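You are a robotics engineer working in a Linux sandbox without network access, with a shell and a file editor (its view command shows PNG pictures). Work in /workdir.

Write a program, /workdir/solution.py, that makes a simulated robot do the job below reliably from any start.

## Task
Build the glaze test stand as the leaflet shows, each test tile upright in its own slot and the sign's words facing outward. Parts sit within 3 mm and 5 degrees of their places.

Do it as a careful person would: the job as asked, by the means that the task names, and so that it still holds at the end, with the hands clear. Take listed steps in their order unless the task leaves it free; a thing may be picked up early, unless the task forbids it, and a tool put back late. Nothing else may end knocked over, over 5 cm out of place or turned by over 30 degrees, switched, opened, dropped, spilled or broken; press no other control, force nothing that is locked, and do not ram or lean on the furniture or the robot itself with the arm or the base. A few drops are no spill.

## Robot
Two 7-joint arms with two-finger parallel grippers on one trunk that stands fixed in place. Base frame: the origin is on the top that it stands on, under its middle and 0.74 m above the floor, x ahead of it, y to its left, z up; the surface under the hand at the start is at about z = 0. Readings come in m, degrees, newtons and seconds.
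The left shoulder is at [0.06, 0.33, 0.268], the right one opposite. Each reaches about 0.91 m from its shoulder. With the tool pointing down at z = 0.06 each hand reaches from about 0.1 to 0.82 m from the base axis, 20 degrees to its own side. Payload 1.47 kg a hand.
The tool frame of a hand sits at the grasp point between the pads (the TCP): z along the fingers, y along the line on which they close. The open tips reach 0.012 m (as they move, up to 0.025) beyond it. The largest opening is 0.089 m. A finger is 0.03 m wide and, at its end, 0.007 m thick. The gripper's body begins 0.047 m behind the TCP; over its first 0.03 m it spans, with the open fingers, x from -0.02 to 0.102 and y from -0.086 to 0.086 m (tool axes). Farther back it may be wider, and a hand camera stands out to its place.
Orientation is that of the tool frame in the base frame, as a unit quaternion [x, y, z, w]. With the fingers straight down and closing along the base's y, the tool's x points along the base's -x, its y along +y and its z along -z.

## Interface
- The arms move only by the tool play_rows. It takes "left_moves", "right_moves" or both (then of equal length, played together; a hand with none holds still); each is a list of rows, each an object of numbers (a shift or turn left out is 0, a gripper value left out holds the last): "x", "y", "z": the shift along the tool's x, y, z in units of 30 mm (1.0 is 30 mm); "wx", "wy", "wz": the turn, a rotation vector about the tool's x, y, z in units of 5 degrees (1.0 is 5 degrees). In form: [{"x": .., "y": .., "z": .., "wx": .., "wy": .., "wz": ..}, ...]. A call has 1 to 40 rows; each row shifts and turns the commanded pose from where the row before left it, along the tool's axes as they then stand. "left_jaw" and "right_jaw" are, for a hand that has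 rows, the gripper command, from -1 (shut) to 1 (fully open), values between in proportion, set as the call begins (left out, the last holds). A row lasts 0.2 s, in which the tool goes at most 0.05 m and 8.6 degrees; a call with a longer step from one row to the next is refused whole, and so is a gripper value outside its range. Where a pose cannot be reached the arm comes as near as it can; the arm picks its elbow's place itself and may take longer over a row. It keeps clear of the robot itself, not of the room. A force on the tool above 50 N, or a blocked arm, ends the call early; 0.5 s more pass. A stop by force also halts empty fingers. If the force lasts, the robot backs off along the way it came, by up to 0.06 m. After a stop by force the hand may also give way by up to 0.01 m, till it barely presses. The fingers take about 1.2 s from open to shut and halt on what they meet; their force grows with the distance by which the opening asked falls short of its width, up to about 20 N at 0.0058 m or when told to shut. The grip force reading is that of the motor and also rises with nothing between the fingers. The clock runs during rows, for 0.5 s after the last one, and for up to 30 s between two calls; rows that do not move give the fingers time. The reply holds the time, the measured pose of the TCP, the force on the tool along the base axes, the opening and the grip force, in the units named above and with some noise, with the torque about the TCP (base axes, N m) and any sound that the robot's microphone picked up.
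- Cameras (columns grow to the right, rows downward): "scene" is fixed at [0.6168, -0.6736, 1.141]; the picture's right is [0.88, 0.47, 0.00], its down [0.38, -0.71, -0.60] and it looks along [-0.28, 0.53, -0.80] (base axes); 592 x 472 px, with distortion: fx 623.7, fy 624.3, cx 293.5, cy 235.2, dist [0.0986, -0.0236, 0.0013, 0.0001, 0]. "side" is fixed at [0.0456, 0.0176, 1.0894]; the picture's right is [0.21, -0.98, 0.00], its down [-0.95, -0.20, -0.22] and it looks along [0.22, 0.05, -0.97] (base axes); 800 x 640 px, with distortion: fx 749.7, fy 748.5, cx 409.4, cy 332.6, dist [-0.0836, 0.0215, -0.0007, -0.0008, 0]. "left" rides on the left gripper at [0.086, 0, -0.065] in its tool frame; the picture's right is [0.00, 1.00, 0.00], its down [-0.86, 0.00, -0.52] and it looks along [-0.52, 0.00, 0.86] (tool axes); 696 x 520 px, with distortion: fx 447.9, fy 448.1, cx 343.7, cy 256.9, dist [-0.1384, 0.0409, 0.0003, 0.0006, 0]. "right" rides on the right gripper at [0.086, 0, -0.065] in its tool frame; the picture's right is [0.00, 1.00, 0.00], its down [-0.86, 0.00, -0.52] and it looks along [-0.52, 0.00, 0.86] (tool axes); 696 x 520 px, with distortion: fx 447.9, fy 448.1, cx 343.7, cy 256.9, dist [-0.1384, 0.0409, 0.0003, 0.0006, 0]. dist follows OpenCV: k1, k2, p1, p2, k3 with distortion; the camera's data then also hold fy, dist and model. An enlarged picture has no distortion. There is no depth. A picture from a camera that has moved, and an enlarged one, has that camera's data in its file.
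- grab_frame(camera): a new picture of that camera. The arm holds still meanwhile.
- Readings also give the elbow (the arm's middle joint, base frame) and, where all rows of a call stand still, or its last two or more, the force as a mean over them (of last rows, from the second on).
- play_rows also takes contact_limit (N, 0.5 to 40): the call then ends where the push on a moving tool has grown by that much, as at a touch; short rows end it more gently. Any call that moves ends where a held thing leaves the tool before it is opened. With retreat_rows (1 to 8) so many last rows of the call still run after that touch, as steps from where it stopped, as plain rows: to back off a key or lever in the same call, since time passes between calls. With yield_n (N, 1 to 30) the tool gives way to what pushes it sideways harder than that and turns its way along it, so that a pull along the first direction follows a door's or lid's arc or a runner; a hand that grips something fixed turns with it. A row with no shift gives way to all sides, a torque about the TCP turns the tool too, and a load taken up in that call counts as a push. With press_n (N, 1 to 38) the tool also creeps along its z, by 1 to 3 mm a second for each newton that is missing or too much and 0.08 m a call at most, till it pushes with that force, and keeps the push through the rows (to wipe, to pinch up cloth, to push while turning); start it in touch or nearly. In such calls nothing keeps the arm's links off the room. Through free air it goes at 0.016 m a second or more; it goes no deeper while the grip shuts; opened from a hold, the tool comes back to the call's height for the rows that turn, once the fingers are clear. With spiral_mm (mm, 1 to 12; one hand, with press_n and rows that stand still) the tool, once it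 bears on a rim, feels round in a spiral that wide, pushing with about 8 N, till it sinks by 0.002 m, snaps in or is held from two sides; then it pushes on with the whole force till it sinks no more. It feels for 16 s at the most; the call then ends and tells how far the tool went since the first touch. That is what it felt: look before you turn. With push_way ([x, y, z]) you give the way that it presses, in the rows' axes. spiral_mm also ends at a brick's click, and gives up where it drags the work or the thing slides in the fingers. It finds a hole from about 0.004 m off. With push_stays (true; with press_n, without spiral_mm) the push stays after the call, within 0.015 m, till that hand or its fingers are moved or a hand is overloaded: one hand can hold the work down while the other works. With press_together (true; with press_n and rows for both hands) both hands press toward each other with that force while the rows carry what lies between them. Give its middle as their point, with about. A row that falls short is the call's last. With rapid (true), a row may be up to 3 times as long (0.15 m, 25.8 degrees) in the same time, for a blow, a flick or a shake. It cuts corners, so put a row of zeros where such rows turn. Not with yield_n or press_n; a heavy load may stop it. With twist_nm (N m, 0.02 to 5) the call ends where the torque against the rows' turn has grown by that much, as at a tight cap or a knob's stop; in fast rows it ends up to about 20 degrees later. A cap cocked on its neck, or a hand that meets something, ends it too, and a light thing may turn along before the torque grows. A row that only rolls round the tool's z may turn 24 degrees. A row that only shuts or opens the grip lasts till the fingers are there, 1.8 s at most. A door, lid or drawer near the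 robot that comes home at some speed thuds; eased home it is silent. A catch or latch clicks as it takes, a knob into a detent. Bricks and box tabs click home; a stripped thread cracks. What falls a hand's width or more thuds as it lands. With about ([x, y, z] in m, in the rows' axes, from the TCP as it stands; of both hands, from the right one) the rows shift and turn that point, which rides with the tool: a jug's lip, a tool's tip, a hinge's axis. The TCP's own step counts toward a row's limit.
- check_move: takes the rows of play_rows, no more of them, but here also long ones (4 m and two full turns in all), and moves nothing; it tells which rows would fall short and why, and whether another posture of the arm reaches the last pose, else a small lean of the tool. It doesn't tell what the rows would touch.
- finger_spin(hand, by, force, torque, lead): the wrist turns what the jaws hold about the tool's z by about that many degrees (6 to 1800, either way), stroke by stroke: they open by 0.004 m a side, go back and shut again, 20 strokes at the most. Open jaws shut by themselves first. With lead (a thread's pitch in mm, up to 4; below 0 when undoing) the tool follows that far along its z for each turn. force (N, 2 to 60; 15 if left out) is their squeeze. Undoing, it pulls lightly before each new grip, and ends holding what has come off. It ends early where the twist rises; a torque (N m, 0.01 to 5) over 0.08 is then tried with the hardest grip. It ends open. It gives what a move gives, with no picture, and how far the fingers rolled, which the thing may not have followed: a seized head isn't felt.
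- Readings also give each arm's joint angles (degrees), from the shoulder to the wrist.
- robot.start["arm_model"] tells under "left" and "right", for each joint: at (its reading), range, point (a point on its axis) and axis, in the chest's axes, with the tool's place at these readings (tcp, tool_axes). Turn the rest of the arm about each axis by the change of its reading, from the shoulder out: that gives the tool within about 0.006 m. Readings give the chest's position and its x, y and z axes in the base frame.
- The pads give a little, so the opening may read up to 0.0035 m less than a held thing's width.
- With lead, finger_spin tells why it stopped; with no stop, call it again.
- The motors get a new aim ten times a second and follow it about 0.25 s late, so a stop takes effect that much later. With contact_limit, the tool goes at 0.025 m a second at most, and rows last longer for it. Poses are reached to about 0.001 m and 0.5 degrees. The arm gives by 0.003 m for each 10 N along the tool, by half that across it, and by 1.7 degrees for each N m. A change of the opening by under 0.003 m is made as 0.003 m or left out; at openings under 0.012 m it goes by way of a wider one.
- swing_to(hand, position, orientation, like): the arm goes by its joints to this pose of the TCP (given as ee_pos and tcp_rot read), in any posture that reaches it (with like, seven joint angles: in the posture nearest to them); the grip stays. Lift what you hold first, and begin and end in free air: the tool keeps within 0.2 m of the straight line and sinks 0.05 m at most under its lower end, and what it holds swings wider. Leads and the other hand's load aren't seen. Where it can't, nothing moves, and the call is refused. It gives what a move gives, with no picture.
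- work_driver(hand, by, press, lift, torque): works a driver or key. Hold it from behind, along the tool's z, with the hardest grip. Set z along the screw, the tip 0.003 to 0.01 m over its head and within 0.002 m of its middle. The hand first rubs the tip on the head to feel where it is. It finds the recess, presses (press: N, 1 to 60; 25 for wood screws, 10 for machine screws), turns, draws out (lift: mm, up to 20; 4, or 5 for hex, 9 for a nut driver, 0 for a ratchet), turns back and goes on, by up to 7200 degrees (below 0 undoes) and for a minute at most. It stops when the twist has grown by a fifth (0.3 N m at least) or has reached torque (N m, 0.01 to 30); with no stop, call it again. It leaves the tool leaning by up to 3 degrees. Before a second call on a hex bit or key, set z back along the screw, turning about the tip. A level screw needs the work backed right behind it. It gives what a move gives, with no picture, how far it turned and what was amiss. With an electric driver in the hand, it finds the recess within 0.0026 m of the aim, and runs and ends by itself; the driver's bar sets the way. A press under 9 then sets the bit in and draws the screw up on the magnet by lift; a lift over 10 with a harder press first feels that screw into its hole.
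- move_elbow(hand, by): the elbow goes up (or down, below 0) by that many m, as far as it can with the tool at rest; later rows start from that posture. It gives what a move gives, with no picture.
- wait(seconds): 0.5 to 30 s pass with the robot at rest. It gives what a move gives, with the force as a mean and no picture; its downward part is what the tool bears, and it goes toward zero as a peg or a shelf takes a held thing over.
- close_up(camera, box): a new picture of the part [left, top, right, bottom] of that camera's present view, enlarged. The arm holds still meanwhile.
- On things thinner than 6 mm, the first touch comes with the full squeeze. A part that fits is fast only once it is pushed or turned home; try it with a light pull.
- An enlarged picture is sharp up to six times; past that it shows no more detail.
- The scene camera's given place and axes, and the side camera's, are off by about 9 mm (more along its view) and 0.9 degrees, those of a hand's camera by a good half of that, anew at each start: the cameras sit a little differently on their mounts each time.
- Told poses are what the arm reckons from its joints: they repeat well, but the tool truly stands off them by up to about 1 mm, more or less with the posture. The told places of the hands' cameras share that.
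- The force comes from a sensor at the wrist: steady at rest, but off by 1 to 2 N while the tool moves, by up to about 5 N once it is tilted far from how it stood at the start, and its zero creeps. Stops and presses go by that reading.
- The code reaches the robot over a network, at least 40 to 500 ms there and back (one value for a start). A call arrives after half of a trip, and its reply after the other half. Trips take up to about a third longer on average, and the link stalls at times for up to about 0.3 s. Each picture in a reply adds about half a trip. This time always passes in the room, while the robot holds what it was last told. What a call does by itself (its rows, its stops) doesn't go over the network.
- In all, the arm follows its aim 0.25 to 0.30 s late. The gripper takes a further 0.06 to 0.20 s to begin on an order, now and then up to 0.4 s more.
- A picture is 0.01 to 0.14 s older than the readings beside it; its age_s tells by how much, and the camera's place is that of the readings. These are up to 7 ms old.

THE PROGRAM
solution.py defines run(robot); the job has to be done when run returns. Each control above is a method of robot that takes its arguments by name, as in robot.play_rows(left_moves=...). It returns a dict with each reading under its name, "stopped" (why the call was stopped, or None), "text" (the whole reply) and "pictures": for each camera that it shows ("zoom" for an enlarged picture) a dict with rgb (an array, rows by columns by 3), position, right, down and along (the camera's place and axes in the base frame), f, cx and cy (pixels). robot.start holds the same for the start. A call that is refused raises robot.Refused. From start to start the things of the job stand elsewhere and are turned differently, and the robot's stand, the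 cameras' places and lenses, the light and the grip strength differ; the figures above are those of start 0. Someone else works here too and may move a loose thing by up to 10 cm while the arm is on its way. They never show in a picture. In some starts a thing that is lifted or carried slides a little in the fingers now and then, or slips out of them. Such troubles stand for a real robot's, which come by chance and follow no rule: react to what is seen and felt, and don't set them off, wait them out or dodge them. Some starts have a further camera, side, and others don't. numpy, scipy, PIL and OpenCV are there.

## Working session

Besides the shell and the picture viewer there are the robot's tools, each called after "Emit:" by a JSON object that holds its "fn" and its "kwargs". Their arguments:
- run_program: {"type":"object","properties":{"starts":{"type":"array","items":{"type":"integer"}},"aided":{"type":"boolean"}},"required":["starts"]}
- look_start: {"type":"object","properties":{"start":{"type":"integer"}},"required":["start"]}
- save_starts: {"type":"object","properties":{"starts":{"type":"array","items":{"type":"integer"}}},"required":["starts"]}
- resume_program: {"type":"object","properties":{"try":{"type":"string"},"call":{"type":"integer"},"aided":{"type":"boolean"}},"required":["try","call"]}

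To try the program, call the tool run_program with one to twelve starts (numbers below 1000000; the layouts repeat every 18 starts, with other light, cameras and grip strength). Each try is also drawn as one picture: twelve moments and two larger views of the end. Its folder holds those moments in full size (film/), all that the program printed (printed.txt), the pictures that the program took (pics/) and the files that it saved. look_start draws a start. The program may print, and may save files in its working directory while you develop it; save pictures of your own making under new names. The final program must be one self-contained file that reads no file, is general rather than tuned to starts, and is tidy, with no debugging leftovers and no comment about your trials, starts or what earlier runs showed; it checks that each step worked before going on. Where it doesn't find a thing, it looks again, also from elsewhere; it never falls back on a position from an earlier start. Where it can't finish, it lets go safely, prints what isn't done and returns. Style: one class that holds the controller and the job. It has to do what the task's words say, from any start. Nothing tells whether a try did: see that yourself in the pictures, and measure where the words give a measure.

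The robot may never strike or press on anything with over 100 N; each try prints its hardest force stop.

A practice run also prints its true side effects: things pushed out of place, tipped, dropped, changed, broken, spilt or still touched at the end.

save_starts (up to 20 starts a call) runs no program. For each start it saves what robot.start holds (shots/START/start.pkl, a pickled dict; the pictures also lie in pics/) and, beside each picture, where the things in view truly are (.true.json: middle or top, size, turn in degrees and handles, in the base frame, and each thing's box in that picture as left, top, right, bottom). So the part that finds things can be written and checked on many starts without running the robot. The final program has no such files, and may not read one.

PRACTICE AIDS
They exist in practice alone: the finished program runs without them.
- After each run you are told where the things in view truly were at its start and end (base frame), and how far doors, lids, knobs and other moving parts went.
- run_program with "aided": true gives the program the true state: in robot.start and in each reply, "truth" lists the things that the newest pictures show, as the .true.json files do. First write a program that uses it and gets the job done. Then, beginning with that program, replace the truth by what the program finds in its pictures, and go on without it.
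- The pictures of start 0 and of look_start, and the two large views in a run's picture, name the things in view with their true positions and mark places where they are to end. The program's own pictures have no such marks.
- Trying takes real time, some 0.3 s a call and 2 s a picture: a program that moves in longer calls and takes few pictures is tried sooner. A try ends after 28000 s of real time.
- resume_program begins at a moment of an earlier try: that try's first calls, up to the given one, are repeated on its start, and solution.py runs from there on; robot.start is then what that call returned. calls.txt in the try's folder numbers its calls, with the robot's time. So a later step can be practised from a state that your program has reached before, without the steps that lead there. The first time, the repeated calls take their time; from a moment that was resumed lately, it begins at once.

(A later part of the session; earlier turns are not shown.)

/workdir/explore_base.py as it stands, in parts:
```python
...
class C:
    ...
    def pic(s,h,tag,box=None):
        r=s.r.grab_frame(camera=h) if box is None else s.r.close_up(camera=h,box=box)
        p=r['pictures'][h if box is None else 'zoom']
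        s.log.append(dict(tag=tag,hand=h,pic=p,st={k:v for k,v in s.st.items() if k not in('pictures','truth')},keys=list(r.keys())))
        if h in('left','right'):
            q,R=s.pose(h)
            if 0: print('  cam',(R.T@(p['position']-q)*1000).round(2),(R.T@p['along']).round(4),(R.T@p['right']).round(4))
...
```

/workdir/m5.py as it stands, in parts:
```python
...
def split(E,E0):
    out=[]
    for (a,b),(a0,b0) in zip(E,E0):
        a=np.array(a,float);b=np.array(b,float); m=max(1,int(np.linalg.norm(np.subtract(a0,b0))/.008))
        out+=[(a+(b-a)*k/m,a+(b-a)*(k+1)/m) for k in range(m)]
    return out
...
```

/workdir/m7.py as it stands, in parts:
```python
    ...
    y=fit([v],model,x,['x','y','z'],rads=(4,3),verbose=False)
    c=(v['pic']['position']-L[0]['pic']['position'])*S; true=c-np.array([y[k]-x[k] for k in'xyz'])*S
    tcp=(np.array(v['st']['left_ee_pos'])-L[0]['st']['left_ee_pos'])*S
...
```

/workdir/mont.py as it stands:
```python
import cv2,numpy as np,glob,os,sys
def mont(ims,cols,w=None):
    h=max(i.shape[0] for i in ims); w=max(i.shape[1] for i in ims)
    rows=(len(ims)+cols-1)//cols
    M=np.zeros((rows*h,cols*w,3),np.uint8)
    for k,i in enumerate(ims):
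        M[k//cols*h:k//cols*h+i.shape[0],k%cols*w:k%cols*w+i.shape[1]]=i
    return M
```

View /workdir/v/a.png

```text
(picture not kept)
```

```bash
mkdir -p /workdir/src && cd /workdir && cat > src/a_head.py <<'E'
"""Builds the glaze test stand with the two arms and their hand cameras.

Lengths are in mm, angles in degrees, poses are 4x4 matrices in the base frame.
A part's own frame sits in the middle of its foot, with x from the stand's front
to its back and y along the rails.
"""
import itertools
from types import SimpleNamespace as Record

import cv2
import numpy as np
from scipy.optimize import linear_sum_assignment
from scipy.spatial.transform import Rotation


def frame(x=0.0, y=0.0, z=0.0, yaw=0.0, pitch=0.0, roll=0.0):
    pose = np.eye(4)
    pose[:3, :3] = Rotation.from_euler("ZYX", [yaw, pitch, roll], degrees=True).as_matrix()
    pose[:3, 3] = x, y, z
    return pose


def step(vector):
    """The pose of a shift and a rotation vector."""
    pose = np.eye(4)
    pose[:3, :3] = Rotation.from_rotvec(vector[3:], degrees=True).as_matrix()
    pose[:3, 3] = vector[:3]
    return pose


def between(a, b):
    """The shift and rotation vector that lead from pose a to pose b, in a's axes."""
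    pose = inverse(a) @ b
    return np.r_[pose[:3, 3], Rotation.from_matrix(pose[:3, :3]).as_rotvec(degrees=True)]


def inverse(pose):
    return np.linalg.inv(pose)


def apply(pose, points):
    return np.asarray(points, float) @ pose[:3, :3].T + pose[:3, 3]


def unit(vectors):
    return vectors / (np.linalg.norm(vectors, axis=-1, keepdims=True) + 1e-12)


def raised(pose, height):
    return frame(z=height) @ pose


def heading(pose):
    return np.degrees(np.arctan2(-pose[0, 1], pose[1, 1]))


def lean(pose):
    return np.degrees(np.arccos(np.clip(pose[2, 2], -1, 1)))


def line(a, b, radius=0.0, outward=(0, 0, 0)):
    """An edge; one with a radius is the outline of a rounding on its outward side."""
    return np.r_[a, b, radius, outward].astype(float)


def outline(corners):
    return [line(a, b) for a, b in zip(corners, np.roll(corners, -1, 0))]


def rim(x, y, depth, width, z):
    signs = (-1, -1), (1, -1), (1, 1), (-1, 1)
    return outline([(x + i * depth / 2, y + j * width / 2, z) for i, j in signs])


def ring(x, y, radius, z):
    angles = np.arange(10) * np.pi / 5
    radius /= np.cos(np.pi / 10)
    return outline([(x + radius * np.cos(a), y + radius * np.sin(a), z) for a in angles])


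def uprights(depth, width, low, high):
    return [line((*edge[:2], low), (*edge[:2], high)) for edge in rim(0, 0, depth, width, 0)]


def box(x, y, depth, width, low, high):
    return (x - depth / 2, y - width / 2, low), (x + depth / 2, y + width / 2, high)


def corners(boxes):
    picks = np.array(list(itertools.product((0, 1), repeat=3)))
    return np.asarray(boxes, float)[:, picks, np.arange(3)].reshape(-1, 3)


def shape(boxes, edges, spacing, **more):
    """A model: solid boxes, and points along the edges that a camera can see."""
    points, rest = [], []
    for edge in edges:
        a, b = edge[:3], edge[3:6]
        length = np.linalg.norm(b - a)
        count = max(1, int(length / spacing) - 1)
        points += list(np.linspace(a, b, count + 2)[1:-1])
        rest += [np.r_[(b - a) / length, edge[6:]]] * count
    rest = np.array(rest)
    return Record(boxes=np.array(boxes, float), points=np.array(points), ways=rest[:, :3],
                  radii=rest[:, 3], outward=unit(rest[:, 4:]), **more)


def slab(depth, width, height, slots, spacing, extra=()):
    top = rim(0, 0, depth, width, height)
    for slot in slots:
        top += rim(*slot, height)
    edges = top + rim(0, 0, depth, width, 0) + uprights(depth, width, 0, height) + list(extra)
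    return shape([box(0, 0, depth, width, 0, height)], edges, spacing, top=np.array(top))


def stepped_side():
    profile = [(-60, 0), (-60, 26), (-20, 26), (-20, 56), (20, 56), (20, 86), (60, 86), (60, 0)]
    edges = [line((x, -5, z), (x, 5, z)) for x, z in profile]
    for y in (-5, 5):
        edges += outline([(x, y, z) for x, z in profile])
    boxes = []
    for x, z in STEPS:
        boxes += [box(x, 0, 40, 10, 0, z), box(x, 0, 5, 5, z, z + 15)]
        edges += [line((x, 0, z + 2), (x, 0, z + 13), 3.5, way)
                  for way in ((1, 0, 0), (-1, 0, 0), (0, 1, 0), (0, -1, 0))]
    return shape(boxes, edges, 1.5)


def test_tile():
    edges = rim(0, 0, 8, 34, 0) + uprights(8, 34, 0, 17) + rim(0, 0, 8, 34, 17.1)
    for i, j in itertools.product((-1, 1), repeat=2):
        edges.append(line((3 * i, 16 * j, 19), (3 * i, 16 * j, 53), 1, (i, j, 0)))
    for i in (-1, 1):
        edges.append(line((3 * i, -15, 54), (3 * i, 15, 54), 1, (i, 0, 1)))
        edges.append(line((-3, 16 * i, 54), (3, 16 * i, 54), 1, (0, i, 1)))
    return shape([box(0, 0, 8, 34, 0, 55)], edges, 1.0)


def finger_outlines():
    edges = []
    for s in (-1, 1):
        edges += [line((11, s * 44.35, 10.48), (-11, s * 44.35, 10.48)),
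                  line((-13.73, s * 44.35, 7), (-13.73, s * 44.35, -16)),
                  line((15, s * 47.0, 11.29), (15, s * 50.7, 11.29)),
                  line((15, s * 52.62, 8), (15, s * 52.62, -1)),
                  line((9, s * 58.0, 0), (9, s * 58.1, -16))]
    return shape(np.zeros((0, 2, 3)), edges, 0.6)


def fingertip(opening):
    """How far the fingers reach beyond the TCP."""
    return 12 + 55 * (np.cos(np.arcsin((opening / 2 - 8.9) / 55)) - 0.7644)


def gripper_boxes(opening):
    h, tip = opening / 2, fingertip(opening)
    boxes = [((-22, -52, -130), (30, 52, -47)), ((-58, -16, -118), (-32, 16, -80)),
             ((30, -14, -135), (110, 14, -64)), ((-48, -48, -300), (48, 48, -130))]
    for x, inner, outer, low, high in ((16, 0, 7, tip - 38, tip), (8.5, 7, 14, tip - 38, tip - 10),
                                       (14, 2, 19, tip - 56, tip - 36), (7, 14, 34, -50, tip - 52),
                                       (7, 30, min(53, 86 - h), -55, -38)):
        boxes += [((-x, h + inner, low), (x, h + outer, high)),
                  ((-x, -h - outer, low), (x, -h - inner, high))]
    return np.array(boxes, float)


def solids(pose, boxes):
    """Boxes as rows of middle, three axes and half sizes."""
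    boxes = np.asarray(boxes, float).reshape(-1, 2, 3)
    rows = np.empty((len(boxes), 5, 3))
    rows[:, 0], rows[:, 1:4] = apply(pose, boxes.mean(1)), pose[:3, :3].T
    rows[:, 4] = (boxes[:, 1] - boxes[:, 0]) / 2
    return rows


def gap(these, those):
    """A lower bound of the distance between two sets of solids; below 0 they overlap."""
    apart = np.linalg.norm(these[:, None, 0] - those[None, :, 0], axis=2)
    apart -= np.linalg.norm(these[:, 4], axis=1)[:, None] + np.linalg.norm(those[:, 4], axis=1)
    i, j = np.nonzero(apart < 30)
    if not len(i):
        return 30.0
    a, b = these[i], those[j]
    crossed = np.cross(a[:, 1:4, None], b[:, None, 1:4]).reshape(-1, 9, 3)
    axes = np.concatenate([a[:, 1:4], b[:, 1:4], unit(crossed)], 1)
    room = np.abs(axes @ (a[:, 0] - b[:, 0])[..., None])
    for solid in (a, b):
        room -= np.abs(axes @ solid[:, 1:4].transpose(0, 2, 1)) @ solid[:, 4, :, None]
    room[np.linalg.norm(axes, axis=2) < 0.5] = -np.inf
    return min(30.0, room.max(1).min())


def hidden(points, eye, blockers):
    """Which of the points lie behind one of the solids."""
    if not len(blockers) or not len(points):
        return np.zeros(len(points), bool)
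    origin = np.einsum("bij,bj->bi", blockers[:, 1:4], eye - blockers[:, 0])
    rays = np.einsum("bij,nj->nbi", blockers[:, 1:4], points - eye) + 1e-9
    a, b = (-blockers[:, 4] - origin) / rays, (blockers[:, 4] - origin) / rays
    enter, leave = np.minimum(a, b).max(2), np.maximum(a, b).min(2)
    return ((enter < leave) & (enter > 0) & (enter < 1)).any(1)


def project(view, points):
    local = apply(inverse(view.pose), points)
    return view.centre + view.f * local[..., :2] / np.maximum(local[..., 2:], 1.0)


def sample(image, pixels):
    grid = pixels.reshape(len(pixels), -1, 2).astype(np.float32)
    values = cv2.remap(image, grid, None, cv2.INTER_LINEAR, borderMode=cv2.BORDER_REPLICATE)
    return values.reshape(pixels.shape[:-1] + image.shape[2:])


STEPS = (-40, 26), (0, 56), (40, 86)
SLOTS = 58, 0, -58
ROWS = ("red", "orange", "yellow"), ("green", "white", "blue"), ("purple", "pink", "black")
SLOT_FLOOR = 6
SIDE_SEATS = [frame(12, y, SLOT_FLOOR) for y in (-100, 100)]
RAIL_SEATS = [frame(12 + x, 0, SLOT_FLOOR + z) for x, z in STEPS]
TILE_SEATS = [frame(0, y, SLOT_FLOOR) for y in SLOTS]
SIGN_SEAT = frame(-68, 0, SLOT_FLOOR)
BLOCK_SEATS = [("side", frame(15, -28, SLOT_FLOOR)), ("side", frame(15, 28, SLOT_FLOOR)),
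               ("sign", frame(-71, 0, SLOT_FLOOR))]
SETTER_SEATS = [("tile", frame(x, y, SLOT_FLOOR)) for x in (-52, 0, 52) for y in SLOTS]

SHAPES = {
    "plinth": slab(166, 250, 18, [(12, -100, 121.2, 11.2), (12, 100, 121.2, 11.2),
                                  (-68, 0, 7.2, 101.2)], 2.0),
    "block": slab(170, 116, 15, [(15, -28, 122.4, 12), (15, 28, 122.4, 12), (-71, 0, 8, 102.4)], 2.5),
    "setter": slab(140, 176, 15, [(x, y, 10.3, 36.4) for x in (-52, 0, 52) for y in SLOTS], 2.5),
    "rail": slab(28, 228, 18, [(0, y, 9.2, 35.2) for y in SLOTS], 1.5,
                 ring(0, -100, 4.3, 18) + ring(0, 100, 4.3, 18)),
    "sign": slab(6, 100, 36, [], 1.2),
    "side": stepped_side(),
    "tile": test_tile(),
    "fingers": finger_outlines(),
}

HANDS = "left", "right"
DOWN = frame(pitch=180)
CAMERA_TILT = 31.13
CAMERA_MOUNT = frame(86.6, 0, -65, pitch=-CAMERA_TILT) @ frame(yaw=90)
WIDEST = 88.7
ROW_KEYS = "x", "y", "z", "wx", "wy", "wz"
ROW_UNITS = np.array([30, 30, 30, 5, 5, 5])


E
cat > src/b_arm.py <<'E'
class StandBuilder:
    """The controller of both arms and the job."""

    def __init__(self, robot):
        self.robot = robot
        self.reply = robot.start
        self.arms = robot.start["arm_model"]
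        self.lens = {hand: robot.start["pictures"][hand] for hand in HANDS}
        self.chest = np.eye(4)
        self.chest[:3, 3] = 1000 * np.array(robot.start["chest position"])
        self.aim = {hand: self.tool(hand) for hand in HANDS}
        self.mount = {hand: CAMERA_MOUNT for hand in HANDS}
        self.random = np.random.default_rng(0)
        self.parts = []
        self.fixtures = np.zeros((0, 5, 3))

    # Arms

    def tool(self, hand):
        pose = np.eye(4)
        pose[:3, :3] = Rotation.from_quat(self.reply[f"{hand}_tcp_rot"]).as_matrix()
        pose[:3, 3] = 1000 * np.array(self.reply[f"{hand}_ee_pos"])
        return pose

    def opening(self, hand):
        return 1000 * self.reply[f"{hand}_opening"]

    def joints(self, hand):
        return np.array(self.reply[f"{hand}_joint angles"], float)

    def shoulder(self, hand):
        return apply(self.chest, 1000 * np.array(self.arms[hand]["point"][0]))

    def bearing(self, hand, pose):
        dx, dy, _ = pose[:3, 3] - self.shoulder(hand)
        return np.degrees(np.arctan2(dy, dx))

    def wrist_turn(self, hand, pose):
        """The hand's heading against the arm's; the wrist cannot pass through 0 or 360."""
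        return (heading(pose) - self.bearing(hand, pose)) % 360

    def forward(self, hand, joints):
        """The tool's pose at these joint angles, and each joint's point and axis."""
        arm, pose, points, axes = self.arms[hand], self.chest, [], []
        for angle, point, axis in zip(joints - arm["at"], 1000 * np.array(arm["point"]), arm["axis"]):
            points.append(apply(pose, point))
            axes.append(pose[:3, :3] @ axis)
            turn = step(np.r_[0, 0, 0, angle * unit(np.array(axis))])
            turn[:3, 3] = point - turn[:3, :3] @ point
            pose = pose @ turn
        tool = np.eye(4)
        tool[:3, :3], tool[:3, 3] = np.array(arm["tool_axes"]).T, 1000 * np.array(arm["tcp"])
        return pose @ tool, np.array(points), np.array(axes)

    def posture(self, hand, goal):
        """Joint angles for a pose with the elbow up, or None if it is out of easy reach."""
        side = 1 if hand == "right" else -1
        joints = np.array([side * self.bearing(hand, goal), -10, 0, 120, 0, 65,
                           side * (180 - self.wrist_turn(hand, goal))], float)
        free = [0, 1, 3, 4, 5, 6]
        for _ in range(30):
            pose, points, axes = self.forward(hand, joints)
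            miss = (between(pose, goal).reshape(2, 3) @ pose[:3, :3].T).ravel() * [1, 1, 1, 4, 4, 4]
            if np.abs(miss).max() < 0.5:
                low, high = np.array(self.arms[hand]["range"]).T
                margin = np.minimum(joints - low, high - joints)
                return joints if (margin > [10, 10, 0, 8, 15, 8, 18]).all() else None
            slopes = np.c_[np.radians(np.cross(axes, pose[:3, 3] - points)), 4 * axes][free].T
            change = np.linalg.solve(slopes.T @ slopes + 0.01 * np.eye(6), slopes.T @ miss)
            joints[free] += change * min(1, 20 / np.abs(change).max())
        return None

    def path(self, hand, start, goal, pace=40.0):
        """Poses along a straight line, turning the way round that the wrist allows."""
        turn = (heading(goal) - heading(start) + 180) % 360 - 180
        if abs(turn) > 15:
            swept = (self.wrist_turn(hand, goal) + self.bearing(hand, goal)
                     - self.wrist_turn(hand, start) - self.bearing(hand, start))
            turn += 360 * round((swept - turn) / 360)
        tilt = between(frame(yaw=turn) @ start, goal)[3:]
        shift = goal[:3, 3] - start[:3, 3]
        count = max(1, np.linalg.norm(shift) / pace, (abs(turn) + np.linalg.norm(tilt)) / 8)
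        count, poses = int(np.ceil(count)), []
        for share in np.arange(1, count + 1) / count:
            pose = frame(yaw=share * turn) @ start @ step(np.r_[0, 0, 0, share * tilt])
            pose[:3, 3] = start[:3, 3] + share * shift
            poses.append(pose)
        return poses

    def play(self, hand, poses, opening=None, **options):
        """Moves through the poses. True if nothing stopped the hand."""
        if opening is not None:
            options[f"{hand}_jaw"] = float(np.clip(2 * opening / WIDEST - 1, -1, 1))
        for first in range(0, len(poses), 40):
            rows = []
            for pose in poses[first:first + 40]:
                change = between(self.aim[hand], pose) / ROW_UNITS
                rows.append({key: float(v) for key, v in zip(ROW_KEYS, change) if abs(v) > 1e-7})
                self.aim[hand] = pose
            self.reply = self.robot.play_rows(**{f"{hand}_moves": rows}, **options)
            miss = between(self.aim[hand], self.tool(hand))
            if self.reply["stopped"] or np.abs(miss).max() > 2.5:
                self.aim[hand] = self.tool(hand)
                return False
        return True

    def move(self, hand, *goals, pace=40.0, **options):
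        poses = [self.aim[hand]]
        for goal in goals:
            poses += self.path(hand, poses[-1], goal, pace) + [goal]
        return self.play(hand, poses[1:], **options)

    def set_jaw(self, hand, opening):
        self.play(hand, [self.aim[hand]] * 3, opening)

    def swing(self, hand, goal):
        """Goes by the joints to a pose in free air, in the posture with the elbow up."""
        joints = self.posture(hand, goal)
        if joints is None:
            return False
        try:
            self.reply = self.robot.swing_to(
                hand=hand, position=list(goal[:3, 3] / 1000), like=list(joints),
                orientation=list(Rotation.from_matrix(goal[:3, :3]).as_quat()))
        except self.robot.Refused:
            return False
        self.aim[hand] = self.tool(hand)
        return not self.reply["stopped"]

E
cat > src/c_see.py <<'E'
    # Cameras

    def look(self, hand, points=None, margin=12):
        """A picture from a hand camera, enlarged to the given points."""
        lens = self.lens[hand]
        size = np.array(lens["rgb"].shape[1::-1])
        low, high = np.zeros(2), size
        if points is not None:
            local = apply(inverse(self.tool(hand) @ self.mount[hand]), points)
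            rays = np.clip(local[:, :2] / np.maximum(local[:, 2:], 1.0), -1.0, 1.0)
            squared = (rays ** 2).sum(1, keepdims=True)
            rays *= 1 + lens["dist"][0] * squared + lens["dist"][1] * squared ** 2
            pixels = np.clip(lens["f"] * rays + (lens["cx"], lens["cy"]), 0, size)
            extent = size * np.clip(((np.ptp(pixels, axis=0) + 2 * margin) / size).max(), 1 / 6, 1)
            low = np.clip((pixels.min(0) + pixels.max(0) - extent) / 2, 0, size - extent)
            high = low + extent
        reply = self.robot.close_up(camera=hand, box=[int(v) for v in (*low, *high)])
        picture = reply["pictures"]["zoom"]
        told = np.eye(4)
        axes = np.stack([picture[key] for key in ("right", "down", "along")], 1)
        told[:3, :3] = Rotation.from_matrix(axes).as_matrix()
        told[:3, 3] = 1000 * np.array(picture["position"])
        tool = told @ inverse(CAMERA_MOUNT)
        for part in self.parts:
            if part.hand == hand:
                part.pose = tool @ part.grip
        other = HANDS[hand == "left"]
        hands = np.concatenate([solids(tool, np.delete(gripper_boxes(self.opening(hand)), 2, 0)),
                                solids(self.tool(other), gripper_boxes(self.opening(other)))])
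        return Record(image=cv2.GaussianBlur(picture["rgb"].astype(np.float32), (0, 0), 0.7),
                      f=picture["f"], centre=np.array([picture["cx"], picture["cy"]]),
                      pose=tool @ self.mount[hand], tool=tool, hands=hands)

    def bodies(self, parts):
        return np.concatenate([np.zeros((0, 5, 3))]
                              + [solids(part.pose, SHAPES[part.kind].boxes) for part in parts])

    def in_sight(self, view, points, parts):
        """Which of these points on the parts the picture shows."""
        own = self.bodies(parts)
        own[:, 4] -= 0.05
        others = [p for p in self.parts if p.known and not any(p is q for q in parts)]
        others = np.concatenate([self.bodies(others), view.hands])
        others[:, 4] += 0.8
        pixels = project(view, points)
        seen = ((pixels > 4) & (pixels < np.array(view.image.shape[1::-1]) - 5)).all(1)
        seen[seen] = ~hidden(points[seen], view.pose[:3, 3], np.concatenate([own, others]))
        return seen

    def visible_edges(self, view, parts, most):
        """Points on the parts' edges that the picture shows, and the edges' directions."""
        found = []
        for part in parts:
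            model = SHAPES[part.kind]
            points = apply(part.pose, model.points)
            ways, outward = model.ways @ part.pose[:3, :3].T, model.outward @ part.pose[:3, :3].T
            across = np.cross(ways, unit(points - view.pose[:3, 3]))
            facing = (unit(across) * outward).sum(1)
            bulge = unit(across) * np.sign(facing)[:, None]
            usable = ((model.radii == 0) | (np.abs(facing) > 0.707)) & (np.linalg.norm(across, axis=1) > 0.25)
            points += bulge * model.radii[:, None]
            found.append(np.stack([points, ways, points + 0.5 * bulge], 1)[usable])
        found = np.concatenate(found)
        found = found[self.in_sight(view, found[:, 2], parts)]
        if len(found) > most:
            found = found[np.linspace(0, len(found) - 1, most).astype(int)]
        return found[:, 0], found[:, 1]

    def edge_clues(self, view, parts, base, spread, reach, most):
        """For points on the parts' edges: how they shift in the picture as the pose changes,
        and the offsets and strengths of the picture's edges near them."""
        points, ways = self.visible_edges(view, parts, most)
        if len(points) < 5:
            return np.zeros((0, 6)), np.zeros((0, 5)), np.zeros((0, 5))
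        pixels = project(view, points)
        along = unit(project(view, points + 0.1 * ways) - pixels)
        normal = along[:, ::-1] * (1, -1)
        slopes = np.stack([((project(view, apply(base @ step(change) @ inverse(base), points)) - pixels)
                            * normal).sum(1) * 100 for change in np.diag(spread) / 100], 1)
        if reach is None:
            reach = np.clip(2.5 * np.percentile(np.linalg.norm(slopes, axis=1), 90), 8, 160)
        stride = max(0.5, reach / 60)
        image = view.image if stride < 1 else cv2.GaussianBlur(view.image, (0, 0), 0.6 * stride)
        offsets = np.arange(-reach - 2 * stride, reach + 2.1 * stride, stride)
        across = pixels[:, None] + offsets[:, None] * normal[:, None]
        profile = np.mean([sample(image, across + k * max(1.0, stride) * along[:, None])
                           for k in (-3, -1.5, 0, 1.5, 3)], 0)
        span = max(1, round(1 / stride))
        change = np.linalg.norm(profile[:, 2 * span:] - profile[:, :-2 * span], axis=2)
        contrast = change / (profile[:, span:-span].mean(2) + 40)
        before, here, after = change[:, :-2], change[:, 1:-1], change[:, 2:]
        peaks = np.where((here >= before) & (here > after), contrast[:, 1:-1], 0)
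        fine = np.clip(0.5 * (before - after) / (before - 2 * here + after - 1e-6), -0.5, 0.5)
        best = np.argsort(-peaks, axis=1)[:, :5]
        offsets = np.take_along_axis(offsets[span + 1:-span - 1] + stride * fine, best, 1)
        peaks = np.take_along_axis(peaks, best, 1) ** 2
        return slopes, offsets, peaks / (peaks + 0.08 ** 2)

    def fit(self, views, parts, spread, base=None):
        """Moves the parts as one until their edges meet those in the pictures.

        spread is the uncertainty of shift and turn in the axes of base. Returns the share
        of the visible edges that were found, or 0 if too few are in view.
        """
        base = parts[0].pose if base is None else base
        local = [inverse(base) @ part.pose for part in parts]
        spread, total, share = np.array(spread, float), np.zeros(6), 0.0
        for reach, tries, most in ((None, 150, 220), (8.0, 1, 500), (4.0, 1, 500)):
            clues = [self.edge_clues(view, parts, base, spread, reach, most) for view in views]
            slopes, offsets, strengths = (np.concatenate(c) for c in zip(*clues))
            if len(slopes) < 15:
                return 0.0
            guesses = self.random.normal(size=(tries, 6)) * np.linspace(0, 1.5, tries)[:, None]
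            widest = max(2.0, np.abs(offsets).max() / 12)
            for width in np.geomspace(widest, max(1.0, widest / 6), 7):
                misses = offsets - (guesses @ slopes.T)[..., None]
                weights = strengths * np.exp(-0.5 * (misses / width) ** 2)
                nearest = weights.argmax(2)[..., None]
                weights, misses = (np.take_along_axis(v, nearest, 2)[..., 0] for v in (weights, misses))
                weighted = weights[:, None] * slopes.T / width ** 2
                pull = (weighted @ misses[..., None])[..., 0] - guesses - total
                guesses += np.linalg.solve(weighted @ slopes + np.eye(6), pull[..., None])[..., 0]
            best = (weights.sum(1) - 0.5 * ((guesses + total) ** 2).sum(1)).argmax()
            total += guesses[best]
            base = base @ step(guesses[best] * spread)
            for part, pose in zip(parts, local):
                part.pose = base @ pose
            share = weights[best].mean()
        return share

    def calibrate(self, hand):
        """Finds how the camera truly sits on the hand, from the outlines of the open fingers."""
        tips = [[(x, s * y, z) for x in (-15, 15) for y in (42, 60) for z in (-16, 13)] for s in (-1, 1)]
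        views = [self.look(hand, apply(self.tool(hand), points), 40) for points in tips]
        for view in views:
            view.pose, view.hands = self.mount[hand], view.hands[:0]
        known, self.parts = self.parts, []
        fingers = Record(kind="fingers", pose=np.eye(4))
        share = self.fit(views, [fingers], (4, 4, 5, 0.7, 0.7, 0.7), self.mount[hand])
        self.parts = known
        if share > 0.6:
            self.mount[hand] = inverse(fingers.pose) @ self.mount[hand]
        return share

E
cat > t_cal.py <<'E'
import pickle,time,numpy as np,cv2
src=''.join(open(f'src/{n}.py').read() for n in('a_head','b_arm','c_see'))
exec(src)
np.set_printoptions(suppress=True,precision=2,linewidth=200)
class Rob: pass
r=Rob(); r.start=pickle.load(open('shots/0/start.pkl','rb'))
b=StandBuilder(r)
for h in HANDS:
    print(b.forward(h,b.joints(h))[0][:3,3], b.tool(h)[:3,3])
    for y in(380,-200,100,-400):
      for yaw in(180,):
        g=frame(330,y,500,yaw)@frame(pitch=CAMERA_TILT)@DOWN@frame(*-CAMERA_MOUNT[:3,3])
        t=time.time();q=b.posture(h,g); print(h,y,g[:3,3],q, None if q is None else b.forward(h,q)[1][3],round(time.time()-t,3))
print(CAMERA_MOUNT)
L=pickle.load(open('runs/004_start0/log.pkl','rb'))
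for h,idx in(('left',(0,1)),('right',(33,34))):
    it=iter(idx)
    r.close_up=lambda camera,box:{'pictures':{'zoom':L[next(it)]['pic']}}
    t=time.time();s=b.calibrate(h); print(s,between(CAMERA_MOUNT,b.mount[h]),time.time()-t)
E
python3 t_cal.py
```

```text
[425.16 181.74 256.08] [425.3 182.3 256.2]
left 380 [289.47 380.   399.59] [-24.34 -72.     0.   146.42  12.63  77.06 -24.04] [-179.25  221.67  408.3 ] 0.004
left -200 [ 289.47 -200.    399.59] [ 78.54  13.29   0.    78.98 -30.76  82.14  81.32] [ 83.49 213.69 540.91] 0.002
left 100 [289.47 100.   399.59] [ 64.4  -43.87   0.   133.41 -28.63  77.47  67.5 ] [-11.46 478.81 515.45] 0.003
left -400 [ 289.47 -400.    399.59] None None 0.016
[ 355.13 -164.92  341.49] [ 355.4 -164.4  342.1]
right 380 [289.47 380.   399.59] None None 0.016
right -200 [ 289.47 -200.    399.59] [ 50.06 -61.4    0.   142.16 -23.9   78.96  50.46] [ -89.15 -508.19  454.16] 0.003
right 100 [289.47 100.   399.59] [ 75.55  -6.72   0.   103.   -30.89  77.17  80.8 ] [  64.36 -312.95  564.96] 0.002
right -400 [ 289.47 -400.    399.59] [-32.26 -69.97   0.   145.62  16.4   77.8  -31.95] [-157.71 -192.83  417.47] 0.003
[[  0.    -0.86  -0.52  86.6 ]
 [  1.     0.     0.     0.  ]
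 [  0.    -0.52   0.86 -65.  ]
 [  0.     0.     0.     1.  ]]
0.9367599023655981 [-2.11 -0.6  -8.72  0.37  0.2  -0.02] 0.0936439037322998
0.9553660345126859 [-1.87  3.41  1.01  0.05 -0.24 -0.53] 0.06614065170288086
```

```bash
cd /workdir; ls runs/007_start0/pics | sed -n 9,14p; cat > t_cal2.py <<'E'
exec(open('t_cal.py').read().split("for h in HANDS:")[0])
for h,y in(('left',330),('right',-200),('left',0),('right',100)):
    g=frame(420,y,500,180,15)@DOWN@frame(*-CAMERA_MOUNT[:3,3]); q=b.posture(h,g); print(g[:3,3],q,b.forward(h,q)[1][3])
L=pickle.load(open('runs/004_start0/log.pkl','rb'))
for h,idx,vs in(('left',(0,1),(2,3,6,7,8,9,10,11,12)),('right',(33,34),range(41,49))):
    it=iter(idx)
    r.close_up=lambda camera,box:{'pictures':{'zoom':L[next(it)]['pic']}}
    s=b.calibrate(h); print(s,between(CAMERA_MOUNT,b.mount[h]))
    it=iter(vs)
    for k in vs:
        b.reply=L[k]['st']; v=b.look(h)
        p=Record(kind='plinth',pose=frame(322,0,0),hand=None,known=True)
        t=time.time();s=b.fit([v],[p],(12,12,0,0,0,3)); a=p.pose[:3,3].copy();ya=heading(p.pose)
        s2=b.fit([v],[p],(2,2,2,.5,.5,.5))
        print(k,round(heading(v.tool)),v.pose[:3,3].round(),'%.2f'%s,a[:2],'%.2f'%ya,'%.2f'%s2,between(np.eye(4),p.pose),'%.2f'%(time.time()-t))
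E
python3 t_cal2.py
```

```text
006_zoom.json
006_zoom.png
008_zoom.json
008_zoom.png
011_zoom.json
011_zoom.png
[353.17 330.   414.8 ] [ -0.05 -45.66   0.   127.91   0.01  82.75  -0.05] [-112.96  329.68  510.17]
[ 353.17 -200.    414.8 ] [ 29.33 -39.19   0.   124.06  -7.36  82.04  29.51] [ -66.06 -400.97  528.09]
[353.17   0.   414.8 ] [ 54.83 -13.26   0.   103.34 -12.36  81.35  55.78] [ 50.66 342.98 565.07]
[353.17 100.   414.8 ] [ 61.75   3.83   0.    84.53 -13.24  84.55  62.18] [  93.95 -266.86  556.68]
0.9367599023655981 [-2.11 -0.6  -8.72  0.37  0.2  -0.02]
2 0 [129.  18. 236.] 0.87 [318.68  19.38] -0.05 0.93 [318.75  19.38  -0.53  -0.01   0.32  -0.05] 0.13
3 0 [340.  17. 326.] 0.83 [317.54  19.72] -0.13 0.85 [317.61  19.82   0.39  -0.3    0.34  -0.1 ] 0.12
6 45 [207. -95. 283.] 0.87 [318.45  18.05] -0.02 0.92 [318.43  18.14  -0.31  -0.24   0.35  -0.05] 0.13
7 90 [ 323. -183.  249.] 0.77 [319.62  18.23] -0.09 0.92 [319.55  18.18  -0.73  -0.44   0.01  -0.07] 0.12
8 90 [321.  42. 356.] 0.83 [319.48  17.5 ] -0.09 0.86 [319.54  17.64   0.68  -0.32   0.14  -0.09] 0.12
9 135 [379. -35. 296.] 0.82 [320.11  18.19] -0.15 0.84 [320.15  18.32   0.29  -0.46  -0.28  -0.1 ] 0.13
10 180 [297.  21. 356.] 0.83 [321.2   19.01] -0.18 0.86 [321.19  19.11   0.74  -0.2   -0.18  -0.18] 0.12
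11 180 [480.  22. 282.] 0.78 [321.16  19.25] -0.14 0.82 [321.05  19.33  -0.39  -0.22  -0.39  -0.08] 0.12
12 -130 [357.  69. 321.] 0.79 [320.51  20.36] -0.18 0.82 [320.72  20.44   0.88   0.12  -0.08  -0.19] 0.12
0.9553552904550029 [-1.87  3.41  1.01  0.05 -0.24 -0.53]
41 180 [294.  21. 347.] 0.81 [319.36  20.  ] -0.05 0.84 [319.4   19.98  -0.66  -0.01   0.11  -0.04] 0.12
42 -180 [471.  21. 276.] 0.78 [319.26  20.31] -0.07 0.79 [319.08  20.27  -0.41   0.05   0.02  -0.09] 0.12
43 -135 [371.  75. 285.] 0.79 [319.16  19.85] -0.06 0.83 [318.95  19.73  -0.84  -0.1    0.06  -0.07] 0.12
44 -90 [319. 214. 246.] 0.87 [318.75  19.63] -0.06 0.88 [318.7   19.38  -0.44  -0.11   0.07  -0.07] 0.13
45 -90 [317.  -6. 346.] 0.81 [319.28  19.36] -0.09 0.81 [319.26  19.42  -0.3   -0.14  -0.    -0.1 ] 0.13
46 -45 [211. 126. 276.] 0.89 [318.91  19.25] -0.11 0.90 [319.02  19.1   -0.59  -0.11   0.03  -0.14] 0.12
47 0 [138.  17. 231.] 0.87 [319.24  19.15] -0.04 0.91 [319.61  19.17  -0.61  -0.04  -0.1   -0.06] 0.12
48 0 [343.  19. 316.] 0.80 [319.34  19.41] -0.12 0.83 [319.23  19.37  -0.54   0.07  -0.03  -0.13] 0.12
```

```bash
cd /workdir; cat > devtools.py <<'E'
def overlay(b,view,parts,scale=1,gamma=.6,im=None,col=(0,255,0)):
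    if im is None:
        im=(255*(view.image[...,::-1].clip(0,255)/255)**gamma).astype('u1')
        im=cv2.resize(im,None,fx=scale,fy=scale,interpolation=cv2.INTER_CUBIC)
    P,_=b.visible_edges(view,parts,900)
    for q in (project(view,P)+.5)*scale-.5:
        cv2.circle(im,(int(q[0]*16),int(q[1]*16)),10,col,-1,cv2.LINE_AA,4)
    return im
E
cat > t_cal3.py <<'E'
exec(open('t_cal.py').read().split("for h in HANDS:")[0]); exec(open('devtools.py').read())
from mont import mont
L=pickle.load(open('runs/004_start0/log.pkl','rb'))
ims=[]
for h,idx in(('left',(0,1)),('right',(33,34))):
    it=iter(idx)
    r.close_up=lambda camera,box:{'pictures':{'zoom':L[next(it)]['pic']}}
    s=b.calibrate(h); print(s,between(CAMERA_MOUNT,b.mount[h]))
    it=iter(idx); V=[b.look(h) for _ in idx]
    F=Record(kind='fingers',pose=np.eye(4))
    H=0
    for v in V:
        v.pose=b.mount[h]; v.hands=v.hands[:0]; ims.append(overlay(b,v,[F],1))
        J,o,w=b.edge_clues(v,[F],b.mount[h],np.ones(6),3.,500); H=H+J.T@J
        k=(w*np.exp(-.5*o**2)).argmax(1); o=o[np.arange(len(o)),k]; print(len(o),(o*10).round().astype(int).tolist())
    print('sigma per px',np.sqrt(np.diag(np.linalg.inv(H))))
cv2.imwrite('v/a.png',mont(ims,2))
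E
python3 t_cal3.py
```

```text
0.9367599023655981 [-2.11 -0.6  -8.72  0.37  0.2  -0.02]
116 [-3, -3, -3, -3, -3, -3, -3, -2, -1, -1, -1, -1, -1, 0, -1, -1, 0, 0, 0, 0, 1, 2, 0, 0, 1, 1, 1, 1, 2, 2, 2, 2, 2, 1, 0, -4, -4, 1, -1, -4, -3, -3, -3, -3, -4, -3, -3, -3, -3, -3, -3, -3, -2, -2, -3, -3, -3, -3, -3, -3, -2, -2, -2, -3, -3, -3, -3, -4, -1, -1, -1, 0, 1, 0, 0, -1, -1, 12, 12, 11, 12, 11, 11, 11, 11, 12, 12, 11, 12, 12, 11, 1, 0, 1, 0, 1, 0, 0, 0, 0, 0, 0, 0, 0, 0, 0, 0, 1, 0, 0, 1, 1, 1, 1, 1, 2]
116 [0, 0, 0, 0, 0, 0, 0, 0, 0, 0, 0, 0, 0, -1, 0, -1, -1, 0, 0, 0, 0, -1, -1, -1, -1, -1, -1, -1, -1, -1, -1, -1, -1, -1, -1, 1, 1, 0, 1, 1, 0, 0, 0, 0, 0, 0, 0, 0, 0, -1, -1, -1, -1, -1, -1, -2, -2, -2, -2, -2, -2, -3, -3, -3, -4, -4, -4, -4, -4, -5, -5, -5, 0, 0, 0, -1, -1, 2, 1, 1, 1, 1, 0, 0, 0, 0, 0, -1, -1, -2, -1, -9, 7, 9, 9, 8, 7, 7, 7, 6, 6, 5, 5, 5, 4, 3, 3, 3, 2, 2, 1, 1, 0, -1, -1, -1]
sigma per px [0.25 0.22 0.1  0.12 0.1  0.04]
0.9553660345126859 [-1.87  3.41  1.01  0.05 -0.24 -0.53]
116 [2, 1, 1, 2, 1, 1, 1, 1, 1, 1, 1, 0, 0, 0, 0, 0, 0, 0, -1, -1, -1, -1, -1, -1, -1, -1, -2, -1, -1, -2, -2, -2, -2, -2, -2, 3, 2, 2, 2, 2, 2, 2, 2, 2, 2, 2, 2, 2, 2, 2, 1, 1, 1, 1, 1, 2, 1, 1, 1, 1, 1, 1, 1, 0, 0, 1, 0, 0, 0, 0, 0, 0, 0, 0, 0, 1, 1, 1, 1, 1, 1, 1, 0, 0, 0, 0, 0, 0, 0, 0, 0, 15, -3, -3, -3, -3, -3, -3, -2, -2, -2, -2, -2, -2, -2, -2, -2, -2, -2, -1, -1, -1, -1, -1, -1, -1]
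116 [-3, -2, -2, -2, -2, -2, -1, -1, -1, -1, 0, -1, -1, -1, -1, 0, 1, 0, 0, 0, 1, 1, 0, 0, 1, 1, 1, 1, 1, 2, 2, 2, 2, 2, 3, 1, 1, 1, 1, 3, 3, 3, 1, 1, 1, 1, 1, 1, 0, 0, 0, 0, 1, 0, 1, 2, 2, 2, 2, 2, 2, 3, 3, 3, 3, 3, 3, 4, 4, 3, 3, 3, 0, 0, 1, 3, 5, 3, 3, 3, 4, 4, 4, 4, 4, 6, 6, 6, 6, 7, 7, -9, -8, -8, -8, -8, -8, -7, -7, -6, -6, -6, -6, -6, -5, -5, -5, -5, -4, -4, -3, -3, -3, -3, -2, -2]
sigma per px [0.22 0.17 0.07 0.1  0.1  0.03]
```

View /workdir/v/a.png

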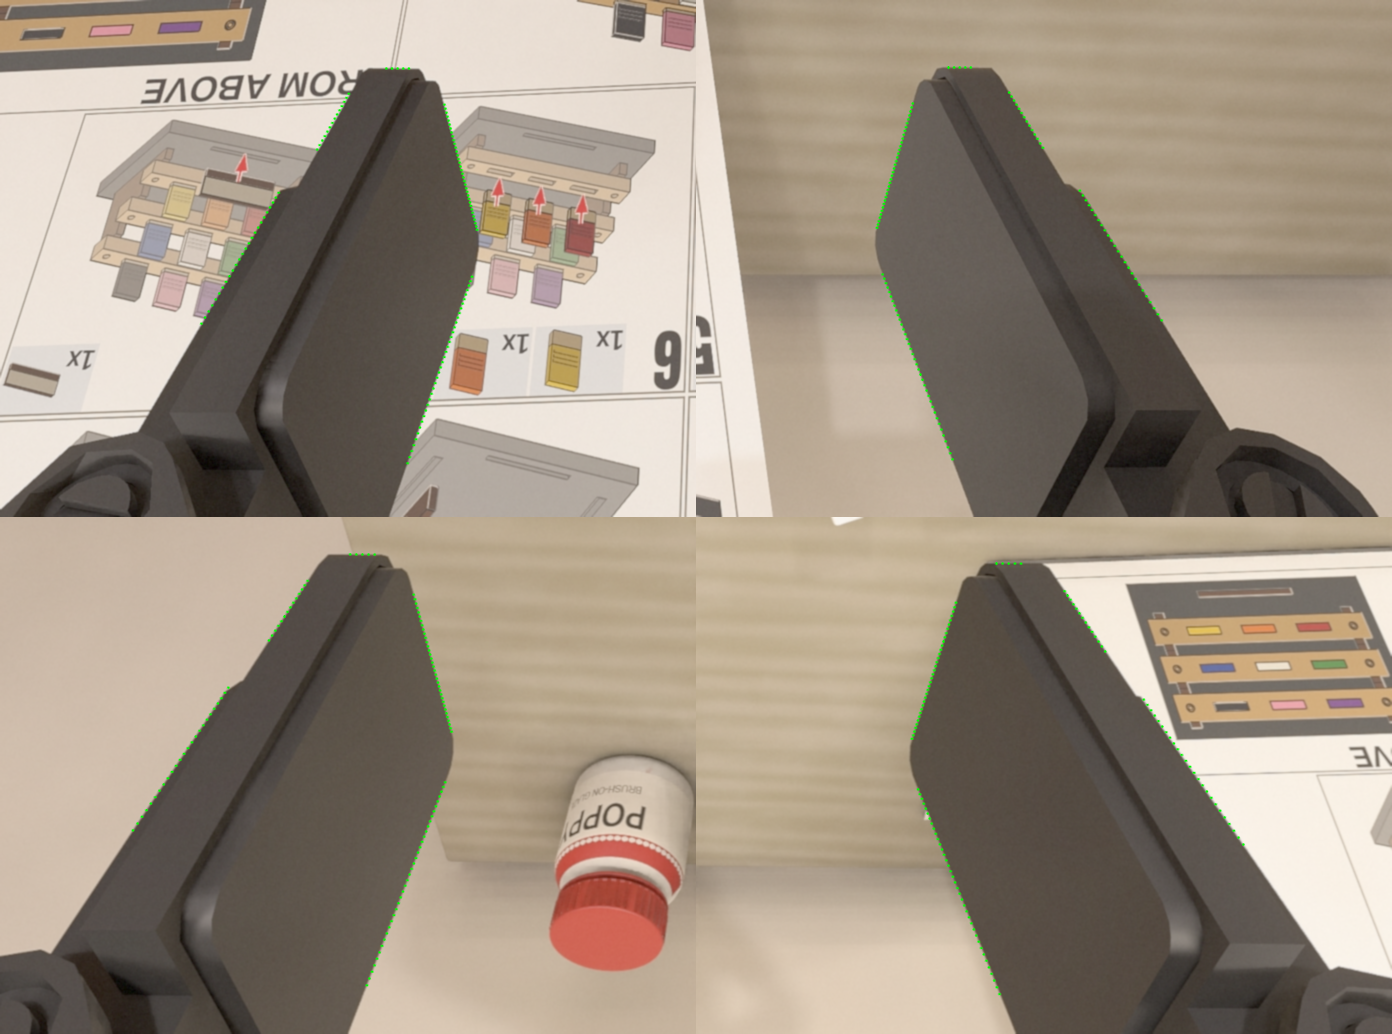

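```bash
cd /workdir; cat > devrec.py <<'E'

import pickle as _pickle, time as _time, traceback as _tb
np.set_printoptions(suppress=True, precision=2, linewidth=200)
class Recorder:
    def __init__(s, robot):
        s.r = robot; s.start = robot.start; s.Refused = robot.Refused; s.f = open('rec.pkl', 'wb'); s.n = 0
        s.dump('start', {}, robot.start)
    def dump(s, name, kw, rep):
        rep = dict(rep)
        if 'pictures' in rep:
            rep['pictures'] = {k: {**p, 'rgb': cv2.imencode('.png', p['rgb'])[1]} for k, p in rep['pictures'].items() if k not in ('scene', 'side')}
        _pickle.dump((name, kw, rep), s.f); s.f.flush()
    def __getattr__(s, name):
        def call(**kw):
            s.n += 1
            try: rep = getattr(s.r, name)(**kw)
            except s.Refused as e:
                s.dump(name, kw, {'refused': str(e)}); print('REFUSED', name, str(e)[:200]); raise
            s.dump(name, kw, rep); return rep
        return call
E
cat > exp_survey.py <<'E'

def run(robot):
    r=Recorder(robot); b=StandBuilder(r)
    P=[t for t in robot.start['truth'] if 'plinth' in t['name']] if isinstance(robot.start.get('truth'),list) else []
    for h in HANDS:
        g=b.aim[h].copy(); g[2,3]=400; b.move(h,g,opening=WIDEST)
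    park={'left':frame(420,330,500,180,15)@DOWN@frame(*-CAMERA_MOUNT[:3,3]),'right':frame(420,-230,500,180,15)@DOWN@frame(*-CAMERA_MOUNT[:3,3])}
    for h in HANDS: 
        if not b.swing(h,park[h]): print('no swing',h)
    for h in HANDS:
        b.move(h,park[h]); s=b.calibrate(h); b.look(h); print(h,'%.2f'%s,between(CAMERA_MOUNT,b.mount[h]),b.joints(h))
    for h in HANDS:
        for yaw in ((180,90,0) if h=='left' else (180,-90,0)):
            R=frame(yaw=yaw,pitch=20)@DOWN@CAMERA_MOUNT; R[:3,3]=np.array([320,0,18])-400*R[:3,2]
            b.move(h,R@inverse(CAMERA_MOUNT)); b.look(h)
        b.move(h,park[h])
E
cat src/a_head.py src/b_arm.py src/c_see.py devrec.py exp_survey.py > solution.py
```

```text
(no output)
```

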